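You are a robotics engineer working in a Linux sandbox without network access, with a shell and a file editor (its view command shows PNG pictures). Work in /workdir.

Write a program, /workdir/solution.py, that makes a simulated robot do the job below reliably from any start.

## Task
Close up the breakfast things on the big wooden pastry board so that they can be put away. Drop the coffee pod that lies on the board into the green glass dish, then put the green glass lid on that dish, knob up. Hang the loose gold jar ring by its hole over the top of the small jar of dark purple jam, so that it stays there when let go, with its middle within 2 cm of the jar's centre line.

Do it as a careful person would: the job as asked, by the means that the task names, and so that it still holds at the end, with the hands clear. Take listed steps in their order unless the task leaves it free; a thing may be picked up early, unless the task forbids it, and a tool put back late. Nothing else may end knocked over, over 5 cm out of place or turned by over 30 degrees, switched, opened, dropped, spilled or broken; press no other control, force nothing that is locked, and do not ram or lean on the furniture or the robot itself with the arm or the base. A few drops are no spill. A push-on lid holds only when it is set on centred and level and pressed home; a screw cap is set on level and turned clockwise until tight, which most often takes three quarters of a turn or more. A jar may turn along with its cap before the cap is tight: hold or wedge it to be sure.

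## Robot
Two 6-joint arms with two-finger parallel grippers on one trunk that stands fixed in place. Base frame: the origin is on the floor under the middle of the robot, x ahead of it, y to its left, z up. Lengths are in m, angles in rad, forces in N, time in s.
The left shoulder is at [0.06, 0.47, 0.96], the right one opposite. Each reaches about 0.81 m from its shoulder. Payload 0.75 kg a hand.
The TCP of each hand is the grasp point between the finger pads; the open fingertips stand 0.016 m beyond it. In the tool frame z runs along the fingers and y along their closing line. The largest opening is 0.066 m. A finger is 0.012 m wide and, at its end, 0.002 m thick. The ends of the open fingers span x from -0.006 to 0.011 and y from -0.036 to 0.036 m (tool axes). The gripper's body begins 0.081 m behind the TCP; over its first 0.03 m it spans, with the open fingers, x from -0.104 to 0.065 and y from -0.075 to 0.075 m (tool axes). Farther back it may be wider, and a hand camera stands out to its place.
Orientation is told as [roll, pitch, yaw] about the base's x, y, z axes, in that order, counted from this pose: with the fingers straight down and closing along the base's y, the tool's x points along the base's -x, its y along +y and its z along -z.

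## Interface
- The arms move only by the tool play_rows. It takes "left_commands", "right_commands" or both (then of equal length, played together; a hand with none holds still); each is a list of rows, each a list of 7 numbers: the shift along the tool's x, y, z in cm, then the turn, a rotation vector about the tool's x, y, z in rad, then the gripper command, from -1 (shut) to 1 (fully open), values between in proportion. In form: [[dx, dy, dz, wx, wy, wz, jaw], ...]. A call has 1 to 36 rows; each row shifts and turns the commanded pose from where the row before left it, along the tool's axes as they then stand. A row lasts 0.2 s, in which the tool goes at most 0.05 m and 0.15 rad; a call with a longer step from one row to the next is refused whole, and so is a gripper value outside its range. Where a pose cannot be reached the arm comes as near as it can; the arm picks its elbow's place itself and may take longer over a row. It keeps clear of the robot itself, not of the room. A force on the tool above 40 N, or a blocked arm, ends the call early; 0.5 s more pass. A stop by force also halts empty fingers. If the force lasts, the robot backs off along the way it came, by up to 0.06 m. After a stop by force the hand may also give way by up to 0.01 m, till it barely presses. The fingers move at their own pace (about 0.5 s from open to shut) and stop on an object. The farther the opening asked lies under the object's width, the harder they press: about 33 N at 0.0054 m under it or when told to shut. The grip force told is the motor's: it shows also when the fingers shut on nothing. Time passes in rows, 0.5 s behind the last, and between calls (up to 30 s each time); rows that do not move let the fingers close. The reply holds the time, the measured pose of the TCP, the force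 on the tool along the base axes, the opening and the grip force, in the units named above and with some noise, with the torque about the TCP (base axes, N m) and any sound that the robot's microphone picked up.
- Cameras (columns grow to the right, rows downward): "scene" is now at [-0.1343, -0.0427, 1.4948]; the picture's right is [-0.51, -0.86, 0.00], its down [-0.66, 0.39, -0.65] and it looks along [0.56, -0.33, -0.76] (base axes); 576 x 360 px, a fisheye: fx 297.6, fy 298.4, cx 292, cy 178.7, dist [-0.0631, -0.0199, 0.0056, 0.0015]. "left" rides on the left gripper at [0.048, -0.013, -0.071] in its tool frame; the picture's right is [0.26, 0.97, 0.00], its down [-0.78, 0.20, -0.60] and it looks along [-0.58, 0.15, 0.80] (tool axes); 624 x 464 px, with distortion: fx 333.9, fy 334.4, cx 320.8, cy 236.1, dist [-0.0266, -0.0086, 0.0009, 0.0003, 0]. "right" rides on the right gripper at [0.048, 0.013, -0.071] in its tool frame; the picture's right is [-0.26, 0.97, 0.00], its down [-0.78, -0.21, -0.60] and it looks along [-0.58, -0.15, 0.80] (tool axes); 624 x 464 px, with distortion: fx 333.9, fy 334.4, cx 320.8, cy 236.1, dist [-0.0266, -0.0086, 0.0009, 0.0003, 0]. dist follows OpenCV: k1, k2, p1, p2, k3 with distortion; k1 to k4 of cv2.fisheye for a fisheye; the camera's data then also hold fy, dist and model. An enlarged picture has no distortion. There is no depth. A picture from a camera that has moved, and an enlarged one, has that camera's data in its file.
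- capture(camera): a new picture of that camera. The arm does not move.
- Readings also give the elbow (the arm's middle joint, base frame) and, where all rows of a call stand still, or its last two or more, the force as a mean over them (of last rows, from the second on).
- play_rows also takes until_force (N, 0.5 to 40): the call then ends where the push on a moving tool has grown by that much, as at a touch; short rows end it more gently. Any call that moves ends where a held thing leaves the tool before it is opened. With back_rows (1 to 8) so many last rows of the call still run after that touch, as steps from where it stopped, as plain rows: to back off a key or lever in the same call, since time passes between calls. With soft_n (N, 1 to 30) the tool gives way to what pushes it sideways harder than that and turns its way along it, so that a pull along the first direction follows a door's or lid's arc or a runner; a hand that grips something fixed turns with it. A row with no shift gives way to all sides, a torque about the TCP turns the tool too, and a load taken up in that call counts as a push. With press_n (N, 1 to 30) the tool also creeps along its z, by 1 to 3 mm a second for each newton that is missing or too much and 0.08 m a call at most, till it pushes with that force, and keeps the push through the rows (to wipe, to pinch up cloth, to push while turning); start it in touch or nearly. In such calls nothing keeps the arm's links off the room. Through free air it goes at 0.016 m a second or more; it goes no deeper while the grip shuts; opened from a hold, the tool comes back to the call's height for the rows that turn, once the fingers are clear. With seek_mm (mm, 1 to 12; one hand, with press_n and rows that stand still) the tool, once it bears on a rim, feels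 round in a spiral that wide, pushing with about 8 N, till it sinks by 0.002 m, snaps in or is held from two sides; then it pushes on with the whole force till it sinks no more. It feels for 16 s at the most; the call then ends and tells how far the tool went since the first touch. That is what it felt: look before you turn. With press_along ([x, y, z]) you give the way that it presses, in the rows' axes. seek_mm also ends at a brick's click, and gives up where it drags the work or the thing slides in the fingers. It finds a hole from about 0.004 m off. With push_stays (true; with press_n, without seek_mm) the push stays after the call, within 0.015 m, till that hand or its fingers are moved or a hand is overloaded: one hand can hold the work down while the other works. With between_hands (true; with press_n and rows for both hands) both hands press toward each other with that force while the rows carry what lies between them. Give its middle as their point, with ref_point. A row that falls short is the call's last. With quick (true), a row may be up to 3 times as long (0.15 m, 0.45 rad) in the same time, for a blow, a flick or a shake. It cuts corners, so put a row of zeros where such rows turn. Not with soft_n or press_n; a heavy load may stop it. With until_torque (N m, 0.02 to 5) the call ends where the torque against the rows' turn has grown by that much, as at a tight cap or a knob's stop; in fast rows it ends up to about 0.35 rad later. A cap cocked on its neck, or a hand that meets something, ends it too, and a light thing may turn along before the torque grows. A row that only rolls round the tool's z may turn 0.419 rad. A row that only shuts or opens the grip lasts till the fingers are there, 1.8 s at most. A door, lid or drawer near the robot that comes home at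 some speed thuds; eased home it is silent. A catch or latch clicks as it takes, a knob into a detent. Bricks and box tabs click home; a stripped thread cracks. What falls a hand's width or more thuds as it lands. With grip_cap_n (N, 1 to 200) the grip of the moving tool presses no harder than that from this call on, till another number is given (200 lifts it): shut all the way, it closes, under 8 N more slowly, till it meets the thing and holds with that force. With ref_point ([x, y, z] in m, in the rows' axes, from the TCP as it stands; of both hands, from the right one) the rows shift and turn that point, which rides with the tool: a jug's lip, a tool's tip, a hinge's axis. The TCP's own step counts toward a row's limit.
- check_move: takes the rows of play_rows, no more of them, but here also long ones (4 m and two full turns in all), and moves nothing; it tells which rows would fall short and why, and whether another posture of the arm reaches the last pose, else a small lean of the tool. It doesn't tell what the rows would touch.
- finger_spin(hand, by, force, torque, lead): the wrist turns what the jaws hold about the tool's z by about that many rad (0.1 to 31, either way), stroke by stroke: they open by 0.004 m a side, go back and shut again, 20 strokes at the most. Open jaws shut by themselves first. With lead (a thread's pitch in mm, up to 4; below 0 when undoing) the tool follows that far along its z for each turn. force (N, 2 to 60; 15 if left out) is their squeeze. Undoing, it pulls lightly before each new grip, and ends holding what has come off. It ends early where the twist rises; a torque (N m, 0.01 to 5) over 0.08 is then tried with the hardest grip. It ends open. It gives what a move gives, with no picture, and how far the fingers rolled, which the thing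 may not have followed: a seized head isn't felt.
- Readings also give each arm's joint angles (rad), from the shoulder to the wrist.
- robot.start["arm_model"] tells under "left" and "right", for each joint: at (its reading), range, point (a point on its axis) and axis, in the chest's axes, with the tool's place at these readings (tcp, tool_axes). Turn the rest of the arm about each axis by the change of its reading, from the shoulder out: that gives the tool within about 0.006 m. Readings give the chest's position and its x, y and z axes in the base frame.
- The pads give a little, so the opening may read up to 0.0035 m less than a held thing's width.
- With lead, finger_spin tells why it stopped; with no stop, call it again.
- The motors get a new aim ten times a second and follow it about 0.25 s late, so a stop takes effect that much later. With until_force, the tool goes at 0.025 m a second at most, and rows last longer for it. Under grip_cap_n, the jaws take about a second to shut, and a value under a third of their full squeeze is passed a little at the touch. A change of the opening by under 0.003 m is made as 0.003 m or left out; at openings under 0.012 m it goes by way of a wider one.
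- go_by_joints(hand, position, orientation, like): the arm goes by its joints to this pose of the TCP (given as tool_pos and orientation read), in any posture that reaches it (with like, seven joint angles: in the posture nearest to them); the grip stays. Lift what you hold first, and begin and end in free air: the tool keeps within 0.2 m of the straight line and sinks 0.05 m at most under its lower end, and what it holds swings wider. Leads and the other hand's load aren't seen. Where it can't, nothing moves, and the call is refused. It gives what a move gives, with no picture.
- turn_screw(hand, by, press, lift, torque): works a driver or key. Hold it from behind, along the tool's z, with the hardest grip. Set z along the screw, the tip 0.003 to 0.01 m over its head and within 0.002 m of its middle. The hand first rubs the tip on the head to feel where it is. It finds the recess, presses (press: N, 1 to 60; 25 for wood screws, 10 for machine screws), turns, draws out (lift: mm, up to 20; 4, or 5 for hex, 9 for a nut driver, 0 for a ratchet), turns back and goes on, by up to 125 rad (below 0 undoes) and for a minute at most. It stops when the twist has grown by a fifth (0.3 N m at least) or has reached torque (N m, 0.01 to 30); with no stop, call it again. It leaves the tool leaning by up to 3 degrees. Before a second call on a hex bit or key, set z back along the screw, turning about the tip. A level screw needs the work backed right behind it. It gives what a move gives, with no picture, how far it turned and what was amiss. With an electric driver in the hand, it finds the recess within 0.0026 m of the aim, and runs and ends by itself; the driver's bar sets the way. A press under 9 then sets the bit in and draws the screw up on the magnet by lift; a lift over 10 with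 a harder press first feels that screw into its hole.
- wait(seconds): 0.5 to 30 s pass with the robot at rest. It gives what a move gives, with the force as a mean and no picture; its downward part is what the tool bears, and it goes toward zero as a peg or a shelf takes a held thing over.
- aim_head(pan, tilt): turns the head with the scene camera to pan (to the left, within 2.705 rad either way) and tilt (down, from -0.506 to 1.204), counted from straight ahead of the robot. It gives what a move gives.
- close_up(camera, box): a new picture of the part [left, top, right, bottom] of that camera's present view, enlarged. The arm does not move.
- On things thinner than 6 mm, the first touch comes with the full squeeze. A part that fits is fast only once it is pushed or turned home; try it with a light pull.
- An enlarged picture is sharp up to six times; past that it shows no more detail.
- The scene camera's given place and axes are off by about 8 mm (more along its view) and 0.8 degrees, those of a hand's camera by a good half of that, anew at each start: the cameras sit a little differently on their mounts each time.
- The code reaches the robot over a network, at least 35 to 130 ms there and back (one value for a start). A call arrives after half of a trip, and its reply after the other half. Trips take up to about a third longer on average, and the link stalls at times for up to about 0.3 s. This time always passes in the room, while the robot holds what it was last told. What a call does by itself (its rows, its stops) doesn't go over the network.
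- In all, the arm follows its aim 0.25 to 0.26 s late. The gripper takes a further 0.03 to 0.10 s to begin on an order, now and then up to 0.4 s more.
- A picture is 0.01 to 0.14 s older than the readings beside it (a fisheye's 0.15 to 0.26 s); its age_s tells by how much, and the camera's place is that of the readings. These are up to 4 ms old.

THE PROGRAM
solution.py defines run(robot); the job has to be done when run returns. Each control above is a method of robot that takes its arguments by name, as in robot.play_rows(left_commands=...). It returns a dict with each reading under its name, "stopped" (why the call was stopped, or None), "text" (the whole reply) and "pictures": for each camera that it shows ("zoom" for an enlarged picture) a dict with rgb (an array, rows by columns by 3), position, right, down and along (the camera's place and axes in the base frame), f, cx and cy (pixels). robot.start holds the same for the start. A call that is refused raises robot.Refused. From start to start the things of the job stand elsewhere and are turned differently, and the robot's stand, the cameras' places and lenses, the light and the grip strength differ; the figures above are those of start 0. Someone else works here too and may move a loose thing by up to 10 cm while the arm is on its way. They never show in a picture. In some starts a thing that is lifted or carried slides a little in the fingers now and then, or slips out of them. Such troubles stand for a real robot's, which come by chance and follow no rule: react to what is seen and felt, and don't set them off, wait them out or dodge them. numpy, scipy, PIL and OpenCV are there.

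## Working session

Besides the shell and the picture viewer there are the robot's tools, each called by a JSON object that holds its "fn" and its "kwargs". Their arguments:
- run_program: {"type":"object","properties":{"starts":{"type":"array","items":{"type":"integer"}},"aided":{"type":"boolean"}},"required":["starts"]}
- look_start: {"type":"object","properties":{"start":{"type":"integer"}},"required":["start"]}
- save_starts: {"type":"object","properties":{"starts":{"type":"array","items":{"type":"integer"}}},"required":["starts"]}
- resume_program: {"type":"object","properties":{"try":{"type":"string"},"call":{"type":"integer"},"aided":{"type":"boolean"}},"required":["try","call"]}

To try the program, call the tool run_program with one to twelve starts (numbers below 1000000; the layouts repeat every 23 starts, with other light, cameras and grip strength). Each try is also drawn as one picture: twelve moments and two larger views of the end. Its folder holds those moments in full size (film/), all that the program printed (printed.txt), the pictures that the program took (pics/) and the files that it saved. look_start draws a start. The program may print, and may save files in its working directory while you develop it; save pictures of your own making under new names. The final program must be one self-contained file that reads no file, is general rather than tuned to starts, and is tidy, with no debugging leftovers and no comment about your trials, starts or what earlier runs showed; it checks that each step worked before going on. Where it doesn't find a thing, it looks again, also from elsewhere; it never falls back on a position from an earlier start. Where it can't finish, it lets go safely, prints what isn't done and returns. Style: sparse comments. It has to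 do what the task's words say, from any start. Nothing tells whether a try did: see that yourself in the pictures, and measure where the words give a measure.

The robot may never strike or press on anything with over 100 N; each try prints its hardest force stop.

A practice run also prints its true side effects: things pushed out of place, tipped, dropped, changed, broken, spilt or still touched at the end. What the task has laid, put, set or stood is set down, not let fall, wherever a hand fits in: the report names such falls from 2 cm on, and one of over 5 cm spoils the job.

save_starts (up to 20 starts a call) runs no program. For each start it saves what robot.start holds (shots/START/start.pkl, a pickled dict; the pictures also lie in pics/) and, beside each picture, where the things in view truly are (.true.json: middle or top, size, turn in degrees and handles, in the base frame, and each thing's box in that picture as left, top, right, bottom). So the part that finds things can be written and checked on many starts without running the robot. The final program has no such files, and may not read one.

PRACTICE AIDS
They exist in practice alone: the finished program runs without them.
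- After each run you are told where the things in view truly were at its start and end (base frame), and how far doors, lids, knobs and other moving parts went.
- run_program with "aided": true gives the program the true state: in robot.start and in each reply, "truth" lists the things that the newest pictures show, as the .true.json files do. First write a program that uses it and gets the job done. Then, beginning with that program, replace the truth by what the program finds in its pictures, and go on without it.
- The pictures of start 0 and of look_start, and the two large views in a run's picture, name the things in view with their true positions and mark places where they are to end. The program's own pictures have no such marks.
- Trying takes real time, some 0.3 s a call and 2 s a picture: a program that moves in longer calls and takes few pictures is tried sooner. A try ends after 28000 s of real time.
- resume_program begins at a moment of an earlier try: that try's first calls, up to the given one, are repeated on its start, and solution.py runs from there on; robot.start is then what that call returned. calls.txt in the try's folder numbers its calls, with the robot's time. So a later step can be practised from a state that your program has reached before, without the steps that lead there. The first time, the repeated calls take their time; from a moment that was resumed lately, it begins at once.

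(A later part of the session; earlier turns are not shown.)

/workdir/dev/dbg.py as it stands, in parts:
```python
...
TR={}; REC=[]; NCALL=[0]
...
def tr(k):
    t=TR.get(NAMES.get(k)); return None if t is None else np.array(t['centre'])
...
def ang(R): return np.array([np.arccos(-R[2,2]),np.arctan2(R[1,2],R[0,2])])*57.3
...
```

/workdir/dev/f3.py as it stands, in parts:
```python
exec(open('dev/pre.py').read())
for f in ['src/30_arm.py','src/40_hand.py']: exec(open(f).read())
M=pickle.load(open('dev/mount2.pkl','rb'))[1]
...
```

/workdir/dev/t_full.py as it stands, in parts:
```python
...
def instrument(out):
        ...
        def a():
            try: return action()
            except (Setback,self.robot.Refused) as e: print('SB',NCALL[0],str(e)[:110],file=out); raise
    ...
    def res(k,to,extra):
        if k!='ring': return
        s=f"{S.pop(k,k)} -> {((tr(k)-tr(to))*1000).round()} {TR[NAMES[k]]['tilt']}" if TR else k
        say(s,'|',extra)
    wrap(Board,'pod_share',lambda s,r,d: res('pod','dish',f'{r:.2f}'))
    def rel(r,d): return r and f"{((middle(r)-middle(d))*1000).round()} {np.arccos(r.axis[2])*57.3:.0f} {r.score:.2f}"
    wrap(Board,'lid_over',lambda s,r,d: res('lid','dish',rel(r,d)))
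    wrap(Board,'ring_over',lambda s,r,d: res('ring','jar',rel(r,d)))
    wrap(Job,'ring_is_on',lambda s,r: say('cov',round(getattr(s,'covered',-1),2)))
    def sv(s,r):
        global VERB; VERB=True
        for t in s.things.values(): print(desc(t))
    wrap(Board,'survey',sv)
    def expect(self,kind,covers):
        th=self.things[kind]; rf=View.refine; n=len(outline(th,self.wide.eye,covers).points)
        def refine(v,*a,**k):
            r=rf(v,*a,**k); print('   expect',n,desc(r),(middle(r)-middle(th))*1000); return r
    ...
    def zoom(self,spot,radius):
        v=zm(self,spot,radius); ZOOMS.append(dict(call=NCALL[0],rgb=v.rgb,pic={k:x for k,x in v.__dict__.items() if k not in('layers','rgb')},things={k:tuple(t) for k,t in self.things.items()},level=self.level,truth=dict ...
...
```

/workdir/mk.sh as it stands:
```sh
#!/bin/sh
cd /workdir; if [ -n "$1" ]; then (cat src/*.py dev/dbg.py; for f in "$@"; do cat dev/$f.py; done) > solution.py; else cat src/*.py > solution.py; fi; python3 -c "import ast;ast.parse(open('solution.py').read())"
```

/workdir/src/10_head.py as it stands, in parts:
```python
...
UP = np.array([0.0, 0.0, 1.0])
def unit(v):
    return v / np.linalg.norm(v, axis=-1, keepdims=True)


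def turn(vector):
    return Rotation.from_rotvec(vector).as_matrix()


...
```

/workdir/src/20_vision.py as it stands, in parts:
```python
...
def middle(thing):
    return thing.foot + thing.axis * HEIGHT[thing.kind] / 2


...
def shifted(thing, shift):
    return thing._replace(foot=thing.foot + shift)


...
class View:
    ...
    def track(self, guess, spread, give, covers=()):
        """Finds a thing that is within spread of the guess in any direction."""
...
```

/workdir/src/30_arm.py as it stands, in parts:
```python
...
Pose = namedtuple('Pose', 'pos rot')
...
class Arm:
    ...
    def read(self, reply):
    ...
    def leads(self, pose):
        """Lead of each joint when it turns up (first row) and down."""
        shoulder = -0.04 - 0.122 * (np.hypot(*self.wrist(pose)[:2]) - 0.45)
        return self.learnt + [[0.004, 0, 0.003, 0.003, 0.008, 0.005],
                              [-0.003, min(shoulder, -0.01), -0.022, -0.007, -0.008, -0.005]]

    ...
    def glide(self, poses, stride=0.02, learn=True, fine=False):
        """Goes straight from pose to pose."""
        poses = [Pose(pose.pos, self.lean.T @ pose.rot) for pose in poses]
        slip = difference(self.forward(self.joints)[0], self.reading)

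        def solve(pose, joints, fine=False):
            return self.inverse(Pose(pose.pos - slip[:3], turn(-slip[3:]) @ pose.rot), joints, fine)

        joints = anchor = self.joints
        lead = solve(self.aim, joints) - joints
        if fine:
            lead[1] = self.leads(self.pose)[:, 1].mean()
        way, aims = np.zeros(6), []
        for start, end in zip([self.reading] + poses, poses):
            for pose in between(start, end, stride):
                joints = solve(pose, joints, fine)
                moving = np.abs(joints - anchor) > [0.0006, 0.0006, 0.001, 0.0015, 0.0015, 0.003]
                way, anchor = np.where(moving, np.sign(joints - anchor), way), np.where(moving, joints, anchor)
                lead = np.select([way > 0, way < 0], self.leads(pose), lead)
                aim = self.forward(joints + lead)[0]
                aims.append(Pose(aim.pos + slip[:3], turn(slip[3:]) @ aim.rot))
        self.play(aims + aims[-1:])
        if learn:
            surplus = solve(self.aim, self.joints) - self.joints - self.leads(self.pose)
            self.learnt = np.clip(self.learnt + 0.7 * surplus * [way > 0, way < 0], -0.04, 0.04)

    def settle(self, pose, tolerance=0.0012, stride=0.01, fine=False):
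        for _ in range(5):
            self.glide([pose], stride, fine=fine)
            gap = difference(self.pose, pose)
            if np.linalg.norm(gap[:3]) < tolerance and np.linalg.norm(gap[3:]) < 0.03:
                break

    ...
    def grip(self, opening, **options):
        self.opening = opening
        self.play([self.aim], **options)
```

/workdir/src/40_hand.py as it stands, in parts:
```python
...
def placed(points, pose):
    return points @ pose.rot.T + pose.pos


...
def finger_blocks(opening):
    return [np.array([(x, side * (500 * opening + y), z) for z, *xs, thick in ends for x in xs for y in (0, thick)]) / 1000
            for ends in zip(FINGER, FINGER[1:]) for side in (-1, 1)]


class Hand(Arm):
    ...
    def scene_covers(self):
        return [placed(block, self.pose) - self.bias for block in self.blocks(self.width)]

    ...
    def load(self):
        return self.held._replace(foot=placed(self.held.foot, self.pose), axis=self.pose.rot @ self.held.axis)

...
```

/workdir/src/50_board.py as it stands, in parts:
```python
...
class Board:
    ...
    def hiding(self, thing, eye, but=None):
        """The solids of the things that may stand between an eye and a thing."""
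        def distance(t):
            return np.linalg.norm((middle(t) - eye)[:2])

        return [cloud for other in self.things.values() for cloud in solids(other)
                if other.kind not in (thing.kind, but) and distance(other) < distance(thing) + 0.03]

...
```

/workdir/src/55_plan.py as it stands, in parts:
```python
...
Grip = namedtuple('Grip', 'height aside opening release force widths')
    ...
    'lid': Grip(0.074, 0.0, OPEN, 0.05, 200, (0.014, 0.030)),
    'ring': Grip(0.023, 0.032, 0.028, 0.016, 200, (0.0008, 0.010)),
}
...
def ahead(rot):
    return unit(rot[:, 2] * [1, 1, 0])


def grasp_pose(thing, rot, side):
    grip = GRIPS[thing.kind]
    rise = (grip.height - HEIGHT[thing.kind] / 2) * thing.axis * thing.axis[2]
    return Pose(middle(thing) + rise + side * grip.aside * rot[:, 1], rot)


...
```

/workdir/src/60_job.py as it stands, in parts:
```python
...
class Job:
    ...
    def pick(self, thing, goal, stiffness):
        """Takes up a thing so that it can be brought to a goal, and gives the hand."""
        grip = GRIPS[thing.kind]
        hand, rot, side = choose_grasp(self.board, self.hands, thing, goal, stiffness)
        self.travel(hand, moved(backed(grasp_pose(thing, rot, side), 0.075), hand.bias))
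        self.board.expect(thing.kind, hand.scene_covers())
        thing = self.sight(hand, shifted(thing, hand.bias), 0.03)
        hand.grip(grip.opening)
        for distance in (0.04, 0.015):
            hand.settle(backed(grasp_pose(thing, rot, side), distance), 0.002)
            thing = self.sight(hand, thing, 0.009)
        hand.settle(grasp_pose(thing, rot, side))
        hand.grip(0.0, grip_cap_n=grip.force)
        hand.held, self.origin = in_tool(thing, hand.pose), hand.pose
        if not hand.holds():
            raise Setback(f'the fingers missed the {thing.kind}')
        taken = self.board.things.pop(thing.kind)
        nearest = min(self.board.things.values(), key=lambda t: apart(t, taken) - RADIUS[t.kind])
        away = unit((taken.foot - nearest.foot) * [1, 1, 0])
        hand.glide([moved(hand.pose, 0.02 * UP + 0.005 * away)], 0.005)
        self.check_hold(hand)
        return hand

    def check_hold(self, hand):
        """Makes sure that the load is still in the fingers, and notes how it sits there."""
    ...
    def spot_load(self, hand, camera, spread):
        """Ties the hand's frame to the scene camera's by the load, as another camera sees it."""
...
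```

{"fn": "run_program", "kwargs": {"starts": [1,3,4,6,12,19], "aided": true}}

```text
start 1: the program ran to its end; ended at 178 s after 196 calls; force stops 0; side effects: none; picture: runs/047_start1/film.png
truly, at the start (base frame, m): coffee pod middle [0.421, 0.135, 0.956], turned 0.0 degrees; candy dish middle [0.441, -0.085, 0.967], turned 0.0 degrees; candy dish lid middle [0.441, -0.235, 0.983], turned 0.0 degrees; jar ring middle [0.423, 0.04, 0.942], turned 0.0 degrees; preserve jar middle [0.516, 0.03, 0.98], turned 0.0 degrees; ramekin middle [0.511, 0.145, 0.957], turned 0.0 degrees
truly, at the end (base frame, m): candy dish middle [0.441, -0.085, 0.967], turned 0.0 degrees; candy dish lid middle [0.443, -0.084, 1.049], turned 40.0 degrees; jar ring middle [0.513, 0.026, 1.026], turned 16.0 degrees; preserve jar middle [0.516, 0.03, 0.98], turned 0.0 degrees; ramekin middle [0.511, 0.145, 0.957], turned 0.0 degrees
truly, parts that move: island top drawer slides from 0 (shut) to 410 (open) mm: 0 at the start, 0 to 0 on the way, 0 at the end
w2.0 room7.3 t40
H 0,-0,8|1 e 0.0,0.5,7.3|-0,-1 w 0.3,0.4,7.4|-1,0 0.79
P0 -1,-1,0|1 e 0.2,-1.0,-0.1|-1,-1 w 0.6,-0.7,-0.8|-1,0 0.69
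P1 -1,-1,0|1 e 0.4,-1.0,-0.5|-1,-1 w 0.9,-0.8,-1.2|-1,-0 0.68
P2 -1,1,1|1 e -0.2,1.8,0.2|1,-2 w -0.1,2.2,1.0|2,-1 0.67
P3 1,0,1|2 e 1.4,-0.3,0.8|0,-2 w 1.5,-0.1,0.8|1,-2 0.68
P4 -2,2,1|3 e -1.2,2.4,1.0|1,-3 w -1.5,2.2,1.5|2,-2 0.69
P5 -1,0,1|2 e 0.1,0.1,0.8|-0,-3 w 0.1,0.2,1.1|0,-3 0.68
P6 -1,1,2|3 e 0.0,1.7,1.2|1,-3 w -0.2,1.6,1.7|2,-3 0.70
P7 0,-0,2|3 e 0.7,0.1,1.4|0,-4 w 0.7,0.2,1.4|1,-3 0.71
jar [0. 0.]
OPENED [-1. -2. 47.] 21
ring [ 41. -41.] [ 1. -1. 63.] 4 -> [-3. -4. 46.] 31 | [-6. -5. 46.] 32 0.85
cov 0.47
Done.

start 3: the program ran to its end; ended at 187 s after 199 calls; force stops 0; side effects: none; picture: runs/047_start3/film.png
truly, at the start (base frame, m): coffee pod middle [0.441, 0.235, 0.956], turned 0.0 degrees; candy dish middle [0.461, 0.015, 0.967], turned 0.0 degrees; candy dish lid middle [0.461, -0.135, 0.983], turned 0.0 degrees; jar ring middle [0.443, 0.14, 0.942], turned 0.0 degrees; preserve jar middle [0.536, 0.13, 0.98], turned 0.0 degrees; ramekin middle [0.531, 0.245, 0.957], turned 0.0 degrees
truly, at the end (base frame, m): candy dish middle [0.461, 0.015, 0.967], turned 0.0 degrees; candy dish lid middle [0.461, 0.011, 1.049], turned 17.0 degrees; jar ring middle [0.53, 0.132, 1.025], turned 31.0 degrees; preserve jar middle [0.536, 0.13, 0.98], turned -1.0 degrees; ramekin middle [0.531, 0.245, 0.957], turned 0.0 degrees
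truly, parts that move: island top drawer slides from 0 (shut) to 410 (open) mm: 0 at the start, 0 to 0 on the way, 0 at the end
w1.8 room6.2 t30
H 0,-2,8|2 e 0.6,0.3,6.7|-0,-0 w 0.7,0.1,7.1|-2,-0 0.79
P0 -0,-1,-1|2 e 0.6,0.5,-2.0|-0,-1 w 1.0,0.3,-2.8|-4,-0 0.70
P1 0,-2,-1|3 e 0.8,0.5,-2.2|-1,-2 w 1.1,0.3,-2.9|-4,-1 0.67
P2 0,-0,-1|4 e 1.4,1.3,-2.4|-1,-3 w 1.5,0.9,-2.6|-3,-2 0.66
P3 1,-1,-1|3 e 1.1,0.7,-2.1|1,-2 w 1.5,0.4,-2.9|-3,-2 0.64
P4 -0,-1,-1|4 e 0.5,0.4,-2.7|-1,-3 w 0.7,0.3,-2.6|-3,-2 0.65
P5 -1,-2,-1|4 e -0.7,-0.1,-2.3|-1,-3 w -0.4,-0.2,-2.2|-3,-2 0.65
P6 1,-1,-1|5 e 1.3,1.2,-2.6|-1,-3 w 1.5,1.1,-2.6|-3,-4 0.67
P7 -0,-1,1|5 e 0.3,1.0,-0.2|-1,-4 w 0.1,0.8,0.7|-1,-4 0.68
jar [0. 0.]
OPENED [-6.  2. 45.] 35
ring [ 30. -33.] [ 0. -1. 61.] 5 -> [-6.  2. 45.] 35 | [-9.  1. 46.] 35 0.79
cov 0.4
Done.

start 4: the program ran to its end; ended at 194 s after 218 calls; force stops 0; side effects: none; picture: runs/047_start4/film.png
truly, at the start (base frame, m): coffee pod middle [0.459, 0.135, 0.956], turned 0.0 degrees; candy dish middle [0.479, -0.085, 0.967], turned 0.0 degrees; candy dish lid middle [0.479, -0.235, 0.983], turned 0.0 degrees; jar ring middle [0.461, 0.04, 0.942], turned 0.0 degrees; preserve jar middle [0.554, 0.03, 0.98], turned 0.0 degrees; ramekin middle [0.549, 0.145, 0.957], turned 0.0 degrees
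truly, at the end (base frame, m): candy dish middle [0.479, -0.085, 0.967], turned 0.0 degrees; candy dish lid middle [0.479, -0.086, 1.049], turned 38.0 degrees; jar ring middle [0.504, 0.112, 0.966], turned 102.0 degrees; preserve jar middle [0.554, 0.028, 0.98], turned 0.0 degrees
truly, parts that move: island top drawer slides from 0 (shut) to 410 (open) mm: 0 at the start, 0 to 0 on the way, 0 at the end
w6.6 room6.7 t52
H -1,0,9|1 e -0.3,-0.0,8.5|0,-0 w -0.1,0.3,8.5|1,1 0.77
P0 -2,2,1|2 e -1.5,-1.1,-0.3|0,-4 w 0.8,1.5,0.3|0,-2 0.66
 S -0,5,2|3 e -0.6,3.7,0.7|-0,-6 w 1.8,5.1,0.6|-0,-2 0.63
P1 3,7,3|4 e 3.4,8.7,1.3|0,-7 w 4.2,8.1,3.2|-1,-6 0.66
P2 1,0,-1|5 e 0.1,2.9,-2.4|4,-5 w -0.3,2.2,-0.0|4,-4 0.59
 S 0,1,-2|8 e -2.8,0.9,-1.7|6,-6 w -0.7,3.4,-0.4|6,-5 0.58
P3 5,4,5|10 e 1.9,8.9,3.6|8,-9 w 1.6,8.0,4.6|7,-5 0.70
 S 5,5,6|11 e 1.4,10.3,5.1|7,-11 w 1.4,9.7,5.7|7,-6 0.69
P4 3,-3,-1|9 e 0.7,2.0,-1.7|8,-7 w 0.2,0.7,-0.1|7,-4 0.64
P5 3,-3,-1|10 e -0.4,0.2,-1.6|9,-7 w -0.3,-0.2,-0.4|8,-4 0.70
P6 1,-2,-2|10 e -1.5,-0.7,-2.5|8,-7 w 0.8,0.6,-1.9|8,-5 0.62
P7 1,-1,-2|10 e -2.2,0.6,-2.9|7,-8 w -0.1,1.6,-2.1|8,-6 0.58
jar [ 0. -2.]
OPENED [ 2. 18. 43.] 46
ring [ 55. -45.] [ 2.  2. 61.] 10 -> [-50.  84. -14.] 126 | None
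cov 0.04
Done.

start 6: the program ran to its end; ended at 188 s after 217 calls; force stops 0; side effects: none; picture: runs/047_start6/film.png
truly, at the start (base frame, m): coffee pod middle [0.389, 0.235, 0.956], turned 0.0 degrees; candy dish middle [0.409, 0.015, 0.967], turned 0.0 degrees; candy dish lid middle [0.409, -0.135, 0.983], turned 0.0 degrees; jar ring middle [0.391, 0.14, 0.942], turned 0.0 degrees; preserve jar middle [0.484, 0.13, 0.98], turned 0.0 degrees; ramekin middle [0.479, 0.245, 0.957], turned 0.0 degrees
truly, at the end (base frame, m): candy dish middle [0.409, 0.015, 0.967], turned 0.0 degrees; candy dish lid middle [0.408, 0.016, 1.049], turned 38.0 degrees; jar ring middle [0.594, 0.139, 0.942], turned -167.0 degrees; preserve jar middle [0.484, 0.13, 0.98], turned 0.0 degrees; ramekin middle [0.479, 0.245, 0.957], turned 0.0 degrees
truly, parts that move: island top drawer slides from 0 (shut) to 410 (open) mm: 0 at the start, 0 to 0 on the way, 0 at the end
w4.9 room6.8 t33
H 0,1,8|1 e 0.4,1.0,8.5|-0,-0 w 0.6,1.1,8.4|-0,-0 0.85
P0 1,0,1|2 e 0.2,0.3,1.6|1,-1 w 0.9,1.2,1.5|1,-2 0.66
P1 1,2,2|3 e -0.5,1.9,1.8|1,-2 w 0.1,2.6,2.1|2,-3 0.66
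P2 2,2,2|4 e 1.2,2.9,2.2|2,-3 w 1.5,3.3,2.4|2,-4 0.71
P3 3,1,2|5 e 1.9,1.5,3.1|3,-4 w 2.8,2.5,2.5|3,-4 0.73
P4 2,1,3|6 e -0.9,0.6,3.9|3,-5 w 1.1,2.8,3.2|3,-6 0.72
P5 3,1,4|8 e 0.4,1.9,4.6|3,-7 w 2.3,3.9,4.3|4,-7 0.71
P6 4,2,5|10 e 0.3,3.6,5.4|4,-8 w 2.6,5.3,5.7|4,-9 0.71
P7 4,3,6|11 e 0.6,3.5,6.1|5,-10 w 3.0,5.1,6.4|5,-10 0.73
jar [0. 0.]
OPENED [19.  8. 40.] 45
ring [ 40. -41.] [ 5.  3. 59.] 10 -> [110.   9. -38.] 180 | [ 8. -1. 50.] 28 0.40
cov 0.03
Done.

start 12: the program ran to its end; ended at 197 s after 220 calls; force stops 0; side effects: none; picture: runs/047_start12/film.png
truly, at the start (base frame, m): coffee pod middle [0.555, 0.226, 0.956], turned 0.0 degrees; candy dish middle [0.575, 0.006, 0.967], turned 0.0 degrees; candy dish lid middle [0.575, -0.144, 0.983], turned 0.0 degrees; jar ring middle [0.557, 0.131, 0.942], turned 0.0 degrees; preserve jar middle [0.65, 0.121, 0.98], turned 0.0 degrees
truly, at the end (base frame, m): coffee pod middle [0.581, 0.012, 0.963], turned 42.0 degrees; candy dish middle [0.575, 0.006, 0.967], turned 0.0 degrees; candy dish lid middle [0.579, 0.006, 1.049], turned -4.0 degrees; jar ring middle [0.655, 0.119, 1.004], turned 33.0 degrees; preserve jar middle [0.653, 0.119, 0.98], turned -1.0 degrees
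truly, parts that move: island top drawer slides from 0 (shut) to 410 (open) mm: 0 at the start, 0 to 0 on the way, 0 at the end
SB 67 the lid has been moved
w1.7 room6.0 t54
H -1,0,10|4 e -0.4,1.2,9.1|-0,-0 w -0.3,1.5,9.0|-0,-2 0.73
P0 1,0,2|4 e 0.3,0.6,1.4|1,-0 w 0.3,1.2,1.6|2,-3 0.62
P1 -1,2,3|5 e -1.0,2.1,2.2|1,-1 w -1.2,2.1,2.0|2,-3 0.65
P2 0,-0,3|5 e -0.7,0.2,-0.4|4,-4 w -0.3,0.2,1.6|2,-3 0.64
 S -1,0,3|6 e -1.3,3.6,0.4|4,-6 w -1.1,2.7,2.2|1,-5 0.71
P3 1,-1,2|6 e 0.2,2.1,-0.3|1,-4 w 0.1,1.7,1.1|1,-5 0.66
 S 1,-1,-5|7 e 3.0,0.3,-3.2|-2,-3 w 3.7,3.4,-6.1|-3,-6 0.63
jar [ 4. -3.]
OPENED [ 2.  1. 50.] 9
ring [ 58. -35.] [ 2.  1. 49.] 7 -> [ 2.  0. 24.] 0 | None
cov 0.27
Done.

start 19: the program ran to its end; ended at 238 s after 263 calls; force stops 0; side effects: none; picture: runs/047_start19/film.png
truly, at the start (base frame, m): coffee pod middle [0.555, 0.159, 0.956], turned 0.0 degrees; candy dish middle [0.575, -0.061, 0.967], turned 0.0 degrees; candy dish lid middle [0.575, -0.211, 0.983], turned 0.0 degrees; jar ring middle [0.557, 0.064, 0.942], turned 0.0 degrees; preserve jar middle [0.65, 0.054, 0.98], turned 0.0 degrees
truly, at the end (base frame, m): candy dish middle [0.575, -0.061, 0.967], turned 0.0 degrees; candy dish lid middle [0.572, -0.06, 1.049], turned 35.0 degrees; jar ring middle [0.648, 0.12, 0.967], turned 25.0 degrees; preserve jar middle [0.648, 0.051, 0.98], turned -7.0 degrees
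truly, parts that move: island top drawer slides from 0 (shut) to 410 (open) mm: 0 at the start, 0 to 0 on the way, 0 at the end
SB 67 the lid has been moved
w5.9 room7.0 t59
H -1,0,8|3 e -1.1,-0.3,8.1|2,-3 w -0.9,-0.4,7.8|0,-3 0.74
P0 1,-1,-1|8 e 8.0,-5.6,-0.5|-1,-7 w 9.1,-3.8,-2.6|5,-3 0.54
 S 2,-0,-1|10 e 6.9,-3.1,-4.4|10,-4 w 8.7,-1.3,-3.3|9,-3 0.71
P1 3,-2,-1|10 e 0.9,4.2,-4.3|13,-4 w 0.5,0.4,-0.9|9,-3 0.68
 S 2,-2,-2|13 e -0.0,6.3,-7.0|14,-7 w -0.4,2.7,-2.2|12,-4 0.73
P2 1,-5,6|13 e 0.2,1.4,3.1|11,-1 w -0.4,-1.2,5.2|11,-3 0.72
P3 3,-5,0|12 e 0.9,3.0,-4.1|14,-4 w -0.1,-0.7,-0.4|14,-5 0.73
 S 1,-2,0|14 e -2.3,6.2,-6.0|16,-8 w -2.9,2.4,-0.1|14,-6 0.75
P4 3,-6,4|10 e -0.4,0.8,3.3|10,-3 w -1.4,-2.0,3.8|8,-2 0.72
P5 2,-4,0|10 e -1.9,3.1,-3.3|12,-7 w -2.0,-0.5,-0.7|8,-3 0.72
 S 0,-2,-3|11 e -3.1,7.2,-6.9|11,-12 w -3.5,7.3,-5.6|13,-12 0.40
P6 3,-5,1|9 e 4.7,-4.3,2.3|6,-7 w 3.9,-4.6,-0.5|8,-2 0.76
 S 5,-6,1|15 e 1.1,-1.0,-1.7|10,-7 w 0.4,-2.3,1.0|12,-3 0.75
P7 3,-3,-3|12 e 0.3,4.6,-3.4|10,-8 w -0.5,0.7,-2.8|9,-5 0.69
 S 1,-1,-3|13 e -2.1,6.8,-6.1|9,-13 w -2.9,3.2,-3.6|11,-7 0.67
jar [-2. -3.]
OPENED [-3. 18. 43.] 44
ring [ 62. -34.] [ 1.  4. 54.] 1 -> [  0.  69. -13.] 123 | None
cov 0.16
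Done.
```

```bash
cd /workdir && for s in 6 19; do sed -n '/REL Hand/,$p' runs/047_start$s/log.txt | grep glide | cut -c12- | head -28 | tr -s ' ' | paste - - ; echo; done; tail -3 runs/047_start6/calls.txt
```

```text
124 [-1.1 0.3 -2.9 0.3 0.1 -0.1]	125 [-0.2 0.8 -3.2 0.4 0.2 0.3]
126 [ 0.3 -0.2 4. -0.2 -0.2 0.3]	127 [ 0.6 -0.1 0.2 -0. 0.1 0.3]
133 [ 0.2 -0. 0.3 0.4 0.3 -0.1]	134 [ 1. -0.3 5.6 -0.5 -0.3 0.1]
137 [-0.2 -0.2 0.2 -0.1 -0. -0.2]	139 [-0.3 -0.6 -1.5 -0.2 -0.3 -0.2]
140 [-0.8 -0.6 1.3 -0.1 -0.1 -0.3]	141 [ 0.2 0.3 0.7 -0.1 -0.2 0.2]
142 [ 0.5 -1. 6.7 -1.1 -0.9 0.1]	145 [-0.7 0.1 -0.9 -0.7 -0.5 -0.1]
147 [-1. -0.2 -0.7 -0.7 -0.5 -0.1]	148 [ 0.5 -0.1 1.3 -0.5 -0.8 -0.2]
149 [ 0.5 0.4 0.3 -0.3 -0.9 0.5]	150 [ 1.1 -0. 7.1 -1.3 -1.6 0.2]
153 [-0.6 0.4 -0.8 -0.8 -1.1 -0.1]	155 [ 0.4 -0.3 0.7 -1.3 -1.3 0.3]
156 [-0.7 0.4 -1.3 -0.8 -1.1 -0. ]	157 [-0.5 0.7 -1.3 -0.5 -1.4 -0. ]
158 [-1.3 -0.6 -1.3 -1. -1. -0. ]	159 [ 0.7 1.9 -0.9 -0.7 -1.3 0.5]
160 [ 1.3 1.2 7.8 -1.5 -2.4 0.2]	163 [-0.9 -1. -1.7 -1.5 -2.1 0.1]
165 [-0.2 0. 0.3 -1.5 -2.1 0.1]	166 [-0.2 0. 0.3 -1.5 -2.1 0.1]
167 [-0. 0.9 1.5 -1.4 -2. 0.4]	168 [-0.1 0.1 0.3 -1.3 -2.2 0. ]

147 [ 1.1 1.5 -0.2 0.6 0.1 -0.1]	148 [-1.1 -0.9 -0.4 -0.2 0.1 -0.1]
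149 [-1.2 -1. -0.5 -0.1 0.1 -0.2]	150 [ 0.6 1.8 -1.9 0.3 0.1 0.2]
151 [-0.8 -0.5 -0.4 0.2 0.2 -0. ]	157 [-0.8 -1. 3.3 0.1 0.1 -0.2]
158 [ 0.1 -0.2 -1.6 0.2 -0. 0.1]	159 [ 0.2 -0. -1.8 0. 0.1 0. ]
160 [ 0.1 0.5 -2.3 0.1 0.2 -0. ]	161 [0.4 0.4 1. 0.1 0.1 0.1]
162 [ 1. 1.3 -0.7 0.1 0.2 0.3]	165 [-0.9 0.5 -0.2 -1.2 -0.7 0.3]
168 [ 0. 0.1 -3.8 -0.2 -0.2 0.2]	170 [ 0.2 -0.1 0.8 0.1 0.3 0.1]
171 [ 1.7 1.2 2.8 -0. 0.1 0. ]	174 [ 3.2 4.3 1.8 -0.4 -0.6 0.3]
177 [-0.1 0.7 -0.6 -0.1 0.4 0.2]	179 [ 0.4 -0.7 -1.5 0.3 0.9 0.1]
180 [-0.2 1. -1.3 0.8 1.3 -0.5]	181 [ 1.7 -0.6 3.2 -0. 0.4 -0.2]
182 [-0.9 1.4 -1.7 0.7 1.2 0.1]	183 [ 0.4 0.3 -1.8 0.3 0.4 -0.1]
184 [ 1.3 0. 8. -0.2 -0.3 0.1]	187 [-0.6 -0.2 1.2 0.1 0.3 -0.2]
189 [-0.3 -1.2 4.3 -0.2 -0.4 -0. ]	190 [ 0.1 -0.3 1.5 -0. -0.2 0.1]
191 [ 0.1 -0.3 1.5 -0. -0.2 0.1]	192 [-0. -0.3 1. -0. -0.2 0.1]

215 187.8 s play_rows
216 187.8 s close_up
217 187.9 s close_up
```

```bash
cd /workdir; grep -n -B3 -A8 "regrasps" /tmp/src_bak1/60_job.py | sed -n 12,60p; grep -h "  w left.*held" runs/03[4-9]*/log.txt runs/04[0-7]*/log.txt | awk '{print}' | python3 -c "
import sys,re,numpy as np
R=[]
for l in sys.stdin:
    n=[float(x) for x in re.findall(r'-?\d+\.?\d*',l)]
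    if n[2]<0.011 and abs(n[4])>20:
        t=np.radians(n[0]); x,y,z=n[3:6]
        R.append((n[2]*1000,n[0],n[1],z*np.sin(t)-x*np.cos(t),z*np.cos(t)+x*np.sin(t)+8,y))
R=np.array(sorted(R)); print(len(R),'w tilt head fwd height y')
for c in np.array_split(R,8): print(c[:,0].min(),c[:,0].max(),c.mean(0).round(1)[1:],c.std(0).round(1)[1:])
"
```

```text
19-            self.board.aim(pan, tilt)
--
167-        pitched = hand.load().axis[2] < np.cos(0.07)
168-        pose = self.bring(hand, 'jar', [(0, spot)], 300, 0.035, ['jar'])
169-        lean = np.arccos((pose.rot @ hand.held.axis)[2])
170:        if pitched and lean > 0.12 and self.regrasps:
171:            self.regrasps -= 1
172-            raise Setback('the ring sits askew in the fingers')
173-        self.set_down(hand, moved(pose, (0.0025 - 0.03 * lean ** 2) * ahead(pose.rot) + 0.029 * lean * UP), 0.001)
174-        self.let_go(hand)
175-
176-    def pod_is_in(self):
177-        return self.board.pod_share(*self.need('dish')) > 0.06
178-
179-    def lid_is_on(self):
47 w tilt head fwd height y
1.6 1.7 [ 49.2 -46.7   6.4  24.1 -31. ] [9.6 4.1 2.7 2.1 0.3]
1.7 2.0 [ 48.7 -42.2   8.3  23.2 -20.2] [ 8.2  6.3  1.8  1.  23.9]
2.0 2.2 [ 44.4 -43.6   8.   21.  -30.9] [6.  4.6 1.6 1.  0.1]
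2.2 3.6 [ 39.4 -41.8   7.2  19.6 -31.6] [3.3 2.8 1.2 2.  0.5]
4.3 5.5 [ 50.2 -29.    4.4  22.3 -32.1] [8.5 9.3 0.8 1.8 0.4]
5.6 6.2 [ 53.2 -24.7   5.1  21.  -32.1] [5.5 6.3 2.5 1.9 0.3]
6.2 6.5 [ 45.5 -37.4   3.   18.7 -31.8] [5.6 8.1 1.2 2.5 0.2]
6.5 7.3 [ 52.2 -28.7   4.6  20.3 -31.5] [5.  6.8 2.8 1.  0.6]
```

```bash
cd /workdir && python3 - <<'E'
p='src/30_arm.py'; s=open(p).read()
s=s.replace("lead[1] = self.leads(self.pose)[:, 1].mean()","lead[1] = max(lead[1], [0.7, 0.3] @ self.leads(self.pose)[:, 1])")
open(p,'w').write(s)
p='src/60_job.py'; s=open(p).read()
s=s.replace('''        hand.grip(0.0, grip_cap_n=grip.force)
        hand.held, self.origin''','''        hand.grip(0.0, grip_cap_n=grip.force)
        if thing.kind == 'ring' and hand.width > 0.0035:
            # The thin wall sits askew between the pads; a little farther back it turns flat against them.
            hand.grip(grip.opening)
            thing = shifted(thing, -0.01 * ahead(rot))
            hand.settle(grasp_pose(thing, rot, side))
            hand.grip(0.0)
        hand.held, self.origin''')
open(p,'w').write(s)
p='src/55_plan.py'; s=open(p).read()
s=s.replace("Grip(0.023, 0.032","Grip(0.024, 0.032")
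open(p,'w').write(s)
E
cat > dev/t_s4.py <<'E'
OUT=sys.stdout
def _seat(self,hand,spot,level,cameras):
    out=unit(-np.sign(hand.held.foot[1])*level[:,1]*[1,1,0]); fw=ahead(level); F=np.array([out,fw,UP])*1000; j0=tr('jar'); R=0.032
    room=((finger_blocks(hand.width)[0]-hand.held.foot)@hand.held.axis).min()
    def at(tilt,aside,fore,depth):
        rot=turn(tilt*np.cross(UP,out))@level
        return Pose(spot+hand.bias+(aside*out+fore*fw)/1000+(R*np.sin(tilt)-depth/1000)*UP-rot@free.foot,rot)
    def fmt(l):
        e=F@(l.foot-spot); a=F@l.axis*0.0573; return f"{e[0]:.0f},{e[1]:.0f},{e[2]:.1f}|{a[0]:.0f},{a[1]:.0f}"
    def T(n):
        self.check_hold(hand); l=shifted(hand.load(),-hand.bias)
        v=cameras[-1].zoom(middle(l),0.1); w=v.track(l,0.004,(0.001,0.001,0.005,0.05),hand.scene_covers()+self.board.hiding(l,v.eye,'jar'))
        r=F@(tr('ring')-tr('jar')-[0.0018,0.0012,0.054]); j=F@(tr('jar')-j0)
        print(f"{n} {r[0]:.0f},{r[1]:.0f},{r[2]:.0f}|{TR['jar ring']['tilt']} e {fmt(l)} w {fmt(w)} j {j[0]:.0f},{j[1]:.0f}",file=OUT); return l,w
    def go(*st): hand.glide([at(*s) for s in st],0.002,learn=False,fine=True)
    def high(l): return (l.foot-spot)[2]+R*np.linalg.norm(l.axis[:2])
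    free=hand.held; th=0.16; d=min(room*1000,8)+1
    hand.settle(at(0,0,0,-16),0.002); hand.settle(at(th,5,0,-9),0.002,fine=True); self.check_hold(hand); free=hand.held
    for c in cameras: self.spot_load(hand,c,0.005)
    print(f'w{hand.width*1000:.1f} room{room*1000:.1f} t{ang(level)[0]:.0f}',file=OUT)
    hand.settle(at(th,5,0,-3),0.0015,fine=True)
    go((th,5,0,d-1)); T('D')
    go((th,-3,0,d),(th,-6,3,d),(th,-8,-3,d),(th,-10,0,d)); T('P')
    go((0,-8,0,d)); l,w=T('L')
    for k in range(2):
        if high(w)<-0.0025: break
        go((0,-6,6,d),(0,-6,-6,d),(0,-8,0,d+1)); l,w=T('S')
Job.seat=_seat
E
sed -i "s/        say(s,'|',extra)/        print(s,'|',extra)/; s/lambda s,r: say('cov'/lambda s,r: print('cov'/" dev/t_full.py
./mk.sh t_full t_seat t_s4
```

```text
(no output)
```

{"fn": "run_program", "kwargs": {"starts": [1,3,4,6,12,19], "aided": true}}

```text
start 1: the program ran to its end; ended at 166 s after 170 calls; force stops 0; side effects: none; picture: runs/048_start1/film.png
truly, at the start (base frame, m): coffee pod middle [0.421, 0.135, 0.956], turned 0.0 degrees; candy dish middle [0.441, -0.085, 0.967], turned 0.0 degrees; candy dish lid middle [0.441, -0.235, 0.983], turned 0.0 degrees; jar ring middle [0.423, 0.04, 0.942], turned 0.0 degrees; preserve jar middle [0.516, 0.03, 0.98], turned 0.0 degrees; ramekin middle [0.511, 0.145, 0.957], turned 0.0 degrees
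truly, at the end (base frame, m): candy dish middle [0.441, -0.085, 0.967], turned 0.0 degrees; candy dish lid middle [0.442, -0.082, 1.049], turned 40.0 degrees; jar ring middle [0.51, 0.025, 1.024], turned -45.0 degrees; preserve jar middle [0.505, 0.032, 0.98], turned -2.0 degrees; ramekin middle [0.511, 0.145, 0.957], turned 0.0 degrees
truly, parts that move: island top drawer slides from 0 (shut) to 410 (open) mm: 0 at the start, 0 to 0 on the way, 0 at the end
w1.4 room9.4 t47
D 2,2,1|8 e 4,-1,1.8|8,-2 w 6,0,-0.5|7,-0 j 0,0
P -1,0,-3|11 e -4,-1,-0.2|11,1 w -4,-1,-1.0|11,2 j -3,1
L -2,1,-5|8 e -2,3,-4.8|3,1 w -4,-0,-2.9|3,6 j -3,0
S -1,3,-4|10 e -4,-0,-3.2|2,1 w -5,-3,-3.2|1,8 j -5,-3
S -1,10,-3|12 e -6,3,-0.9|4,1 w -7,1,0.9|5,8 j -7,-9
OPENED [ 5. -6. 44.] 31
Done.

start 3: the program ran to its end; ended at 162 s after 164 calls; force stops 0; side effects: none; picture: runs/048_start3/film.png
truly, at the start (base frame, m): coffee pod middle [0.441, 0.235, 0.956], turned 0.0 degrees; candy dish middle [0.461, 0.015, 0.967], turned 0.0 degrees; candy dish lid middle [0.461, -0.135, 0.983], turned 0.0 degrees; jar ring middle [0.443, 0.14, 0.942], turned 0.0 degrees; preserve jar middle [0.536, 0.13, 0.98], turned 0.0 degrees; ramekin middle [0.531, 0.245, 0.957], turned 0.0 degrees
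truly, at the end (base frame, m): candy dish middle [0.461, 0.015, 0.967], turned 0.0 degrees; candy dish lid middle [0.459, 0.016, 1.049], turned 21.0 degrees; jar ring middle [0.537, 0.128, 1.03], turned 22.0 degrees; preserve jar middle [0.534, 0.127, 0.98], turned -1.0 degrees; ramekin middle [0.531, 0.245, 0.957], turned 0.0 degrees
truly, parts that move: island top drawer slides from 0 (shut) to 410 (open) mm: 0 at the start, 0 to 0 on the way, 0 at the end
w1.6 room12.0 t37
D 5,1,-2|11 e 5,1,-1.2|11,1 w 5,1,-1.6|10,3 j 0,0
P 1,1,-4|13 e -3,-1,-1.5|12,5 w -3,-1,-1.9|12,6 j -3,-1
L -1,1,-3|8 e -6,-1,-2.7|8,5 w -5,-0,-1.2|5,6 j -4,-0
S 1,1,-4|6 e -5,1,-7.9|6,3 w -4,1,-4.8|2,2 j -5,0
OPENED [ 3.  1. 50.] 7
Done.

start 4: the program ran to its end; ended at 155 s after 167 calls; force stops 0; side effects: none; picture: runs/048_start4/film.png
truly, at the start (base frame, m): coffee pod middle [0.459, 0.135, 0.956], turned 0.0 degrees; candy dish middle [0.479, -0.085, 0.967], turned 0.0 degrees; candy dish lid middle [0.479, -0.235, 0.983], turned 0.0 degrees; jar ring middle [0.461, 0.04, 0.942], turned 0.0 degrees; preserve jar middle [0.554, 0.03, 0.98], turned 0.0 degrees; ramekin middle [0.549, 0.145, 0.957], turned 0.0 degrees
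truly, at the end (base frame, m): candy dish middle [0.479, -0.085, 0.967], turned 0.0 degrees; candy dish lid middle [0.481, -0.084, 1.049], turned 38.0 degrees; jar ring middle [0.553, 0.028, 1.029], turned -34.0 degrees; preserve jar middle [0.55, 0.027, 0.98], turned 3.0 degrees
truly, parts that move: island top drawer slides from 0 (shut) to 410 (open) mm: 0 at the start, 0 to 0 on the way, 0 at the end
w1.6 room9.6 t55
D 4,3,1|11 e 5,3,-1.3|10,-5 w 5,2,0.6|10,-3 j 0,0
P 0,0,-3|10 e -4,-2,-4.9|11,-1 w -2,-2,-3.2|11,0 j -4,-0
L -1,1,-4|7 e -5,-5,-4.1|6,-0 w -4,-4,-5.3|3,4 j -5,-0
OPENED [ 3.  1. 50.] 8
Done.

start 6: the program ran to its end; ended at 151 s after 163 calls; force stops 0; side effects: none; picture: runs/048_start6/film.png
truly, at the start (base frame, m): coffee pod middle [0.389, 0.235, 0.956], turned 0.0 degrees; candy dish middle [0.409, 0.015, 0.967], turned 0.0 degrees; candy dish lid middle [0.409, -0.135, 0.983], turned 0.0 degrees; jar ring middle [0.391, 0.14, 0.942], turned 0.0 degrees; preserve jar middle [0.484, 0.13, 0.98], turned 0.0 degrees; ramekin middle [0.479, 0.245, 0.957], turned 0.0 degrees
truly, at the end (base frame, m): candy dish middle [0.409, 0.015, 0.967], turned 0.0 degrees; candy dish lid middle [0.407, 0.018, 1.049], turned 39.0 degrees; jar ring middle [0.487, 0.118, 1.022], turned -61.0 degrees; preserve jar middle [0.472, 0.124, 0.98], turned 5.0 degrees; ramekin middle [0.479, 0.245, 0.957], turned 0.0 degrees
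truly, parts that move: island top drawer slides from 0 (shut) to 410 (open) mm: 0 at the start, 0 to 0 on the way, 0 at the end
w1.6 room6.9 t34
D 7,2,1|10 e 6,1,0.5|10,-2 w 7,1,0.9|10,-2 j 0,0
P -0,0,-2|10 e -3,-1,0.0|10,1 w -3,-1,-0.6|10,2 j -4,1
L -1,2,-4|8 e -1,1,-0.5|4,7 w -2,0,-2.9|4,6 j -2,1
S -0,2,-4|8 e -5,-3,-0.1|3,7 w -4,-3,-4.4|1,9 j -6,-1
S -1,2,-4|7 e -5,-3,-0.2|3,7 w -6,-3,-4.1|1,8 j -6,-2
OPENED [ 4. -1. 50.] 8
Done.

start 12: the program ran to its end; ended at 155 s after 169 calls; force stops 0; side effects: none; picture: runs/048_start12/film.png
truly, at the start (base frame, m): coffee pod middle [0.555, 0.226, 0.956], turned 0.0 degrees; candy dish middle [0.575, 0.006, 0.967], turned 0.0 degrees; candy dish lid middle [0.575, -0.144, 0.983], turned 0.0 degrees; jar ring middle [0.557, 0.131, 0.942], turned 0.0 degrees; preserve jar middle [0.65, 0.121, 0.98], turned 0.0 degrees
truly, at the end (base frame, m): candy dish middle [0.575, 0.006, 0.967], turned 0.0 degrees; candy dish lid middle [0.575, 0.002, 1.049], turned -4.0 degrees; jar ring middle [0.647, 0.116, 1.004], turned 30.0 degrees; preserve jar middle [0.645, 0.116, 0.98], turned -3.0 degrees
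truly, parts that move: island top drawer slides from 0 (shut) to 410 (open) mm: 0 at the start, 0 to 0 on the way, 0 at the end
w1.7 room7.8 t59
D 6,0,4|12 e 7,5,2.3|9,-6 w 8,4,3.4|9,-7 j 0,0
P 1,-2,0|11 e 0,2,-2.5|12,-7 w 1,1,-0.6|9,-6 j -2,0
L -0,0,-4|6 e 3,-3,1.3|-4,-13 w 2,-3,-5.8|2,-10 j -4,0
S -0,0,-6|4 e -5,-1,-1.6|1,-12 w -6,1,-6.2|1,-7 j -7,-1
OPENED [ 2.  1. 48.] 5
Done.

start 19: the program ran to its end; ended at 163 s after 169 calls; force stops 0; side effects: none; picture: runs/048_start19/film.png
truly, at the start (base frame, m): coffee pod middle [0.555, 0.159, 0.956], turned 0.0 degrees; candy dish middle [0.575, -0.061, 0.967], turned 0.0 degrees; candy dish lid middle [0.575, -0.211, 0.983], turned 0.0 degrees; jar ring middle [0.557, 0.064, 0.942], turned 0.0 degrees; preserve jar middle [0.65, 0.054, 0.98], turned 0.0 degrees
truly, at the end (base frame, m): candy dish middle [0.575, -0.061, 0.967], turned 0.0 degrees; candy dish lid middle [0.571, -0.06, 1.049], turned 12.0 degrees; jar ring middle [0.65, 0.049, 1.029], turned -21.0 degrees; preserve jar middle [0.648, 0.048, 0.98], turned 2.0 degrees
truly, parts that move: island top drawer slides from 0 (shut) to 410 (open) mm: 0 at the start, 0 to 0 on the way, 0 at the end
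w1.4 room13.1 t62
D 7,1,1|12 e 7,1,5.7|13,-7 w 7,1,1.8|11,-2 j 0,0
P -0,2,-2|8 e -2,0,3.6|11,-7 w -3,-0,-0.6|9,-2 j -3,-0
L -1,2,-3|5 e -4,1,1.5|10,-11 w -4,1,2.5|12,-8 j -4,0
S -1,1,-4|10 e -3,2,-5.0|7,-10 w -2,2,-6.9|1,-9 j -4,2
S -1,1,-5|11 e -5,2,-5.7|7,-11 w -4,3,-6.9|1,-10 j -5,1
OPENED [ 2.  1. 49.] 11
Done.
```

```bash
cd /workdir && sed -i "s/Grip(0.024, 0.032/Grip(0.023, 0.032/" src/55_plan.py && python3 - <<'E'
s=open('dev/t_s4.py').read()
a=s.index("    free=hand.held; th="); b=s.index("Job.seat=_seat")
s=s[:a]+'''    free=hand.held; th=0.2; d=5.5
    hand.settle(at(th,5,0,-8),0.002); self.check_hold(hand); free=hand.held
    for c in cameras: self.spot_load(hand,c,0.005)
    print(f'w{hand.width*1000:.1f} room{room*1000:.1f} t{ang(level)[0]:.0f}',file=OUT)
    hand.settle(at(th,5,0,-5),0.002); hand.settle(at(th,5,0,-1),0.0015,fine=True)
    go((th,5,0,d)); l,w=T('D')
    go((th,-3,0,d),(th,-5,2,d),(th,-7,-2,d),(th,-8,0,d)); l,w=T('P')
    go((0.07,-8,0,d),(0,-7,0,3)); T('Z')
    s0=(F@(placed(free.foot,hand.pose)-hand.bias-spot))[0]
    go((-0.06,s0,0,1),(-0.06,s0+3,0,1)); T('R')
    go((0,s0+2,0,5),(0,s0,0,min(room*1000,8)+1)); T('F')
'''+s[b:]
open('dev/t_s5.py','w').write(s)
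E
./mk.sh t_full t_seat t_s5
```

```text
(no output)
```

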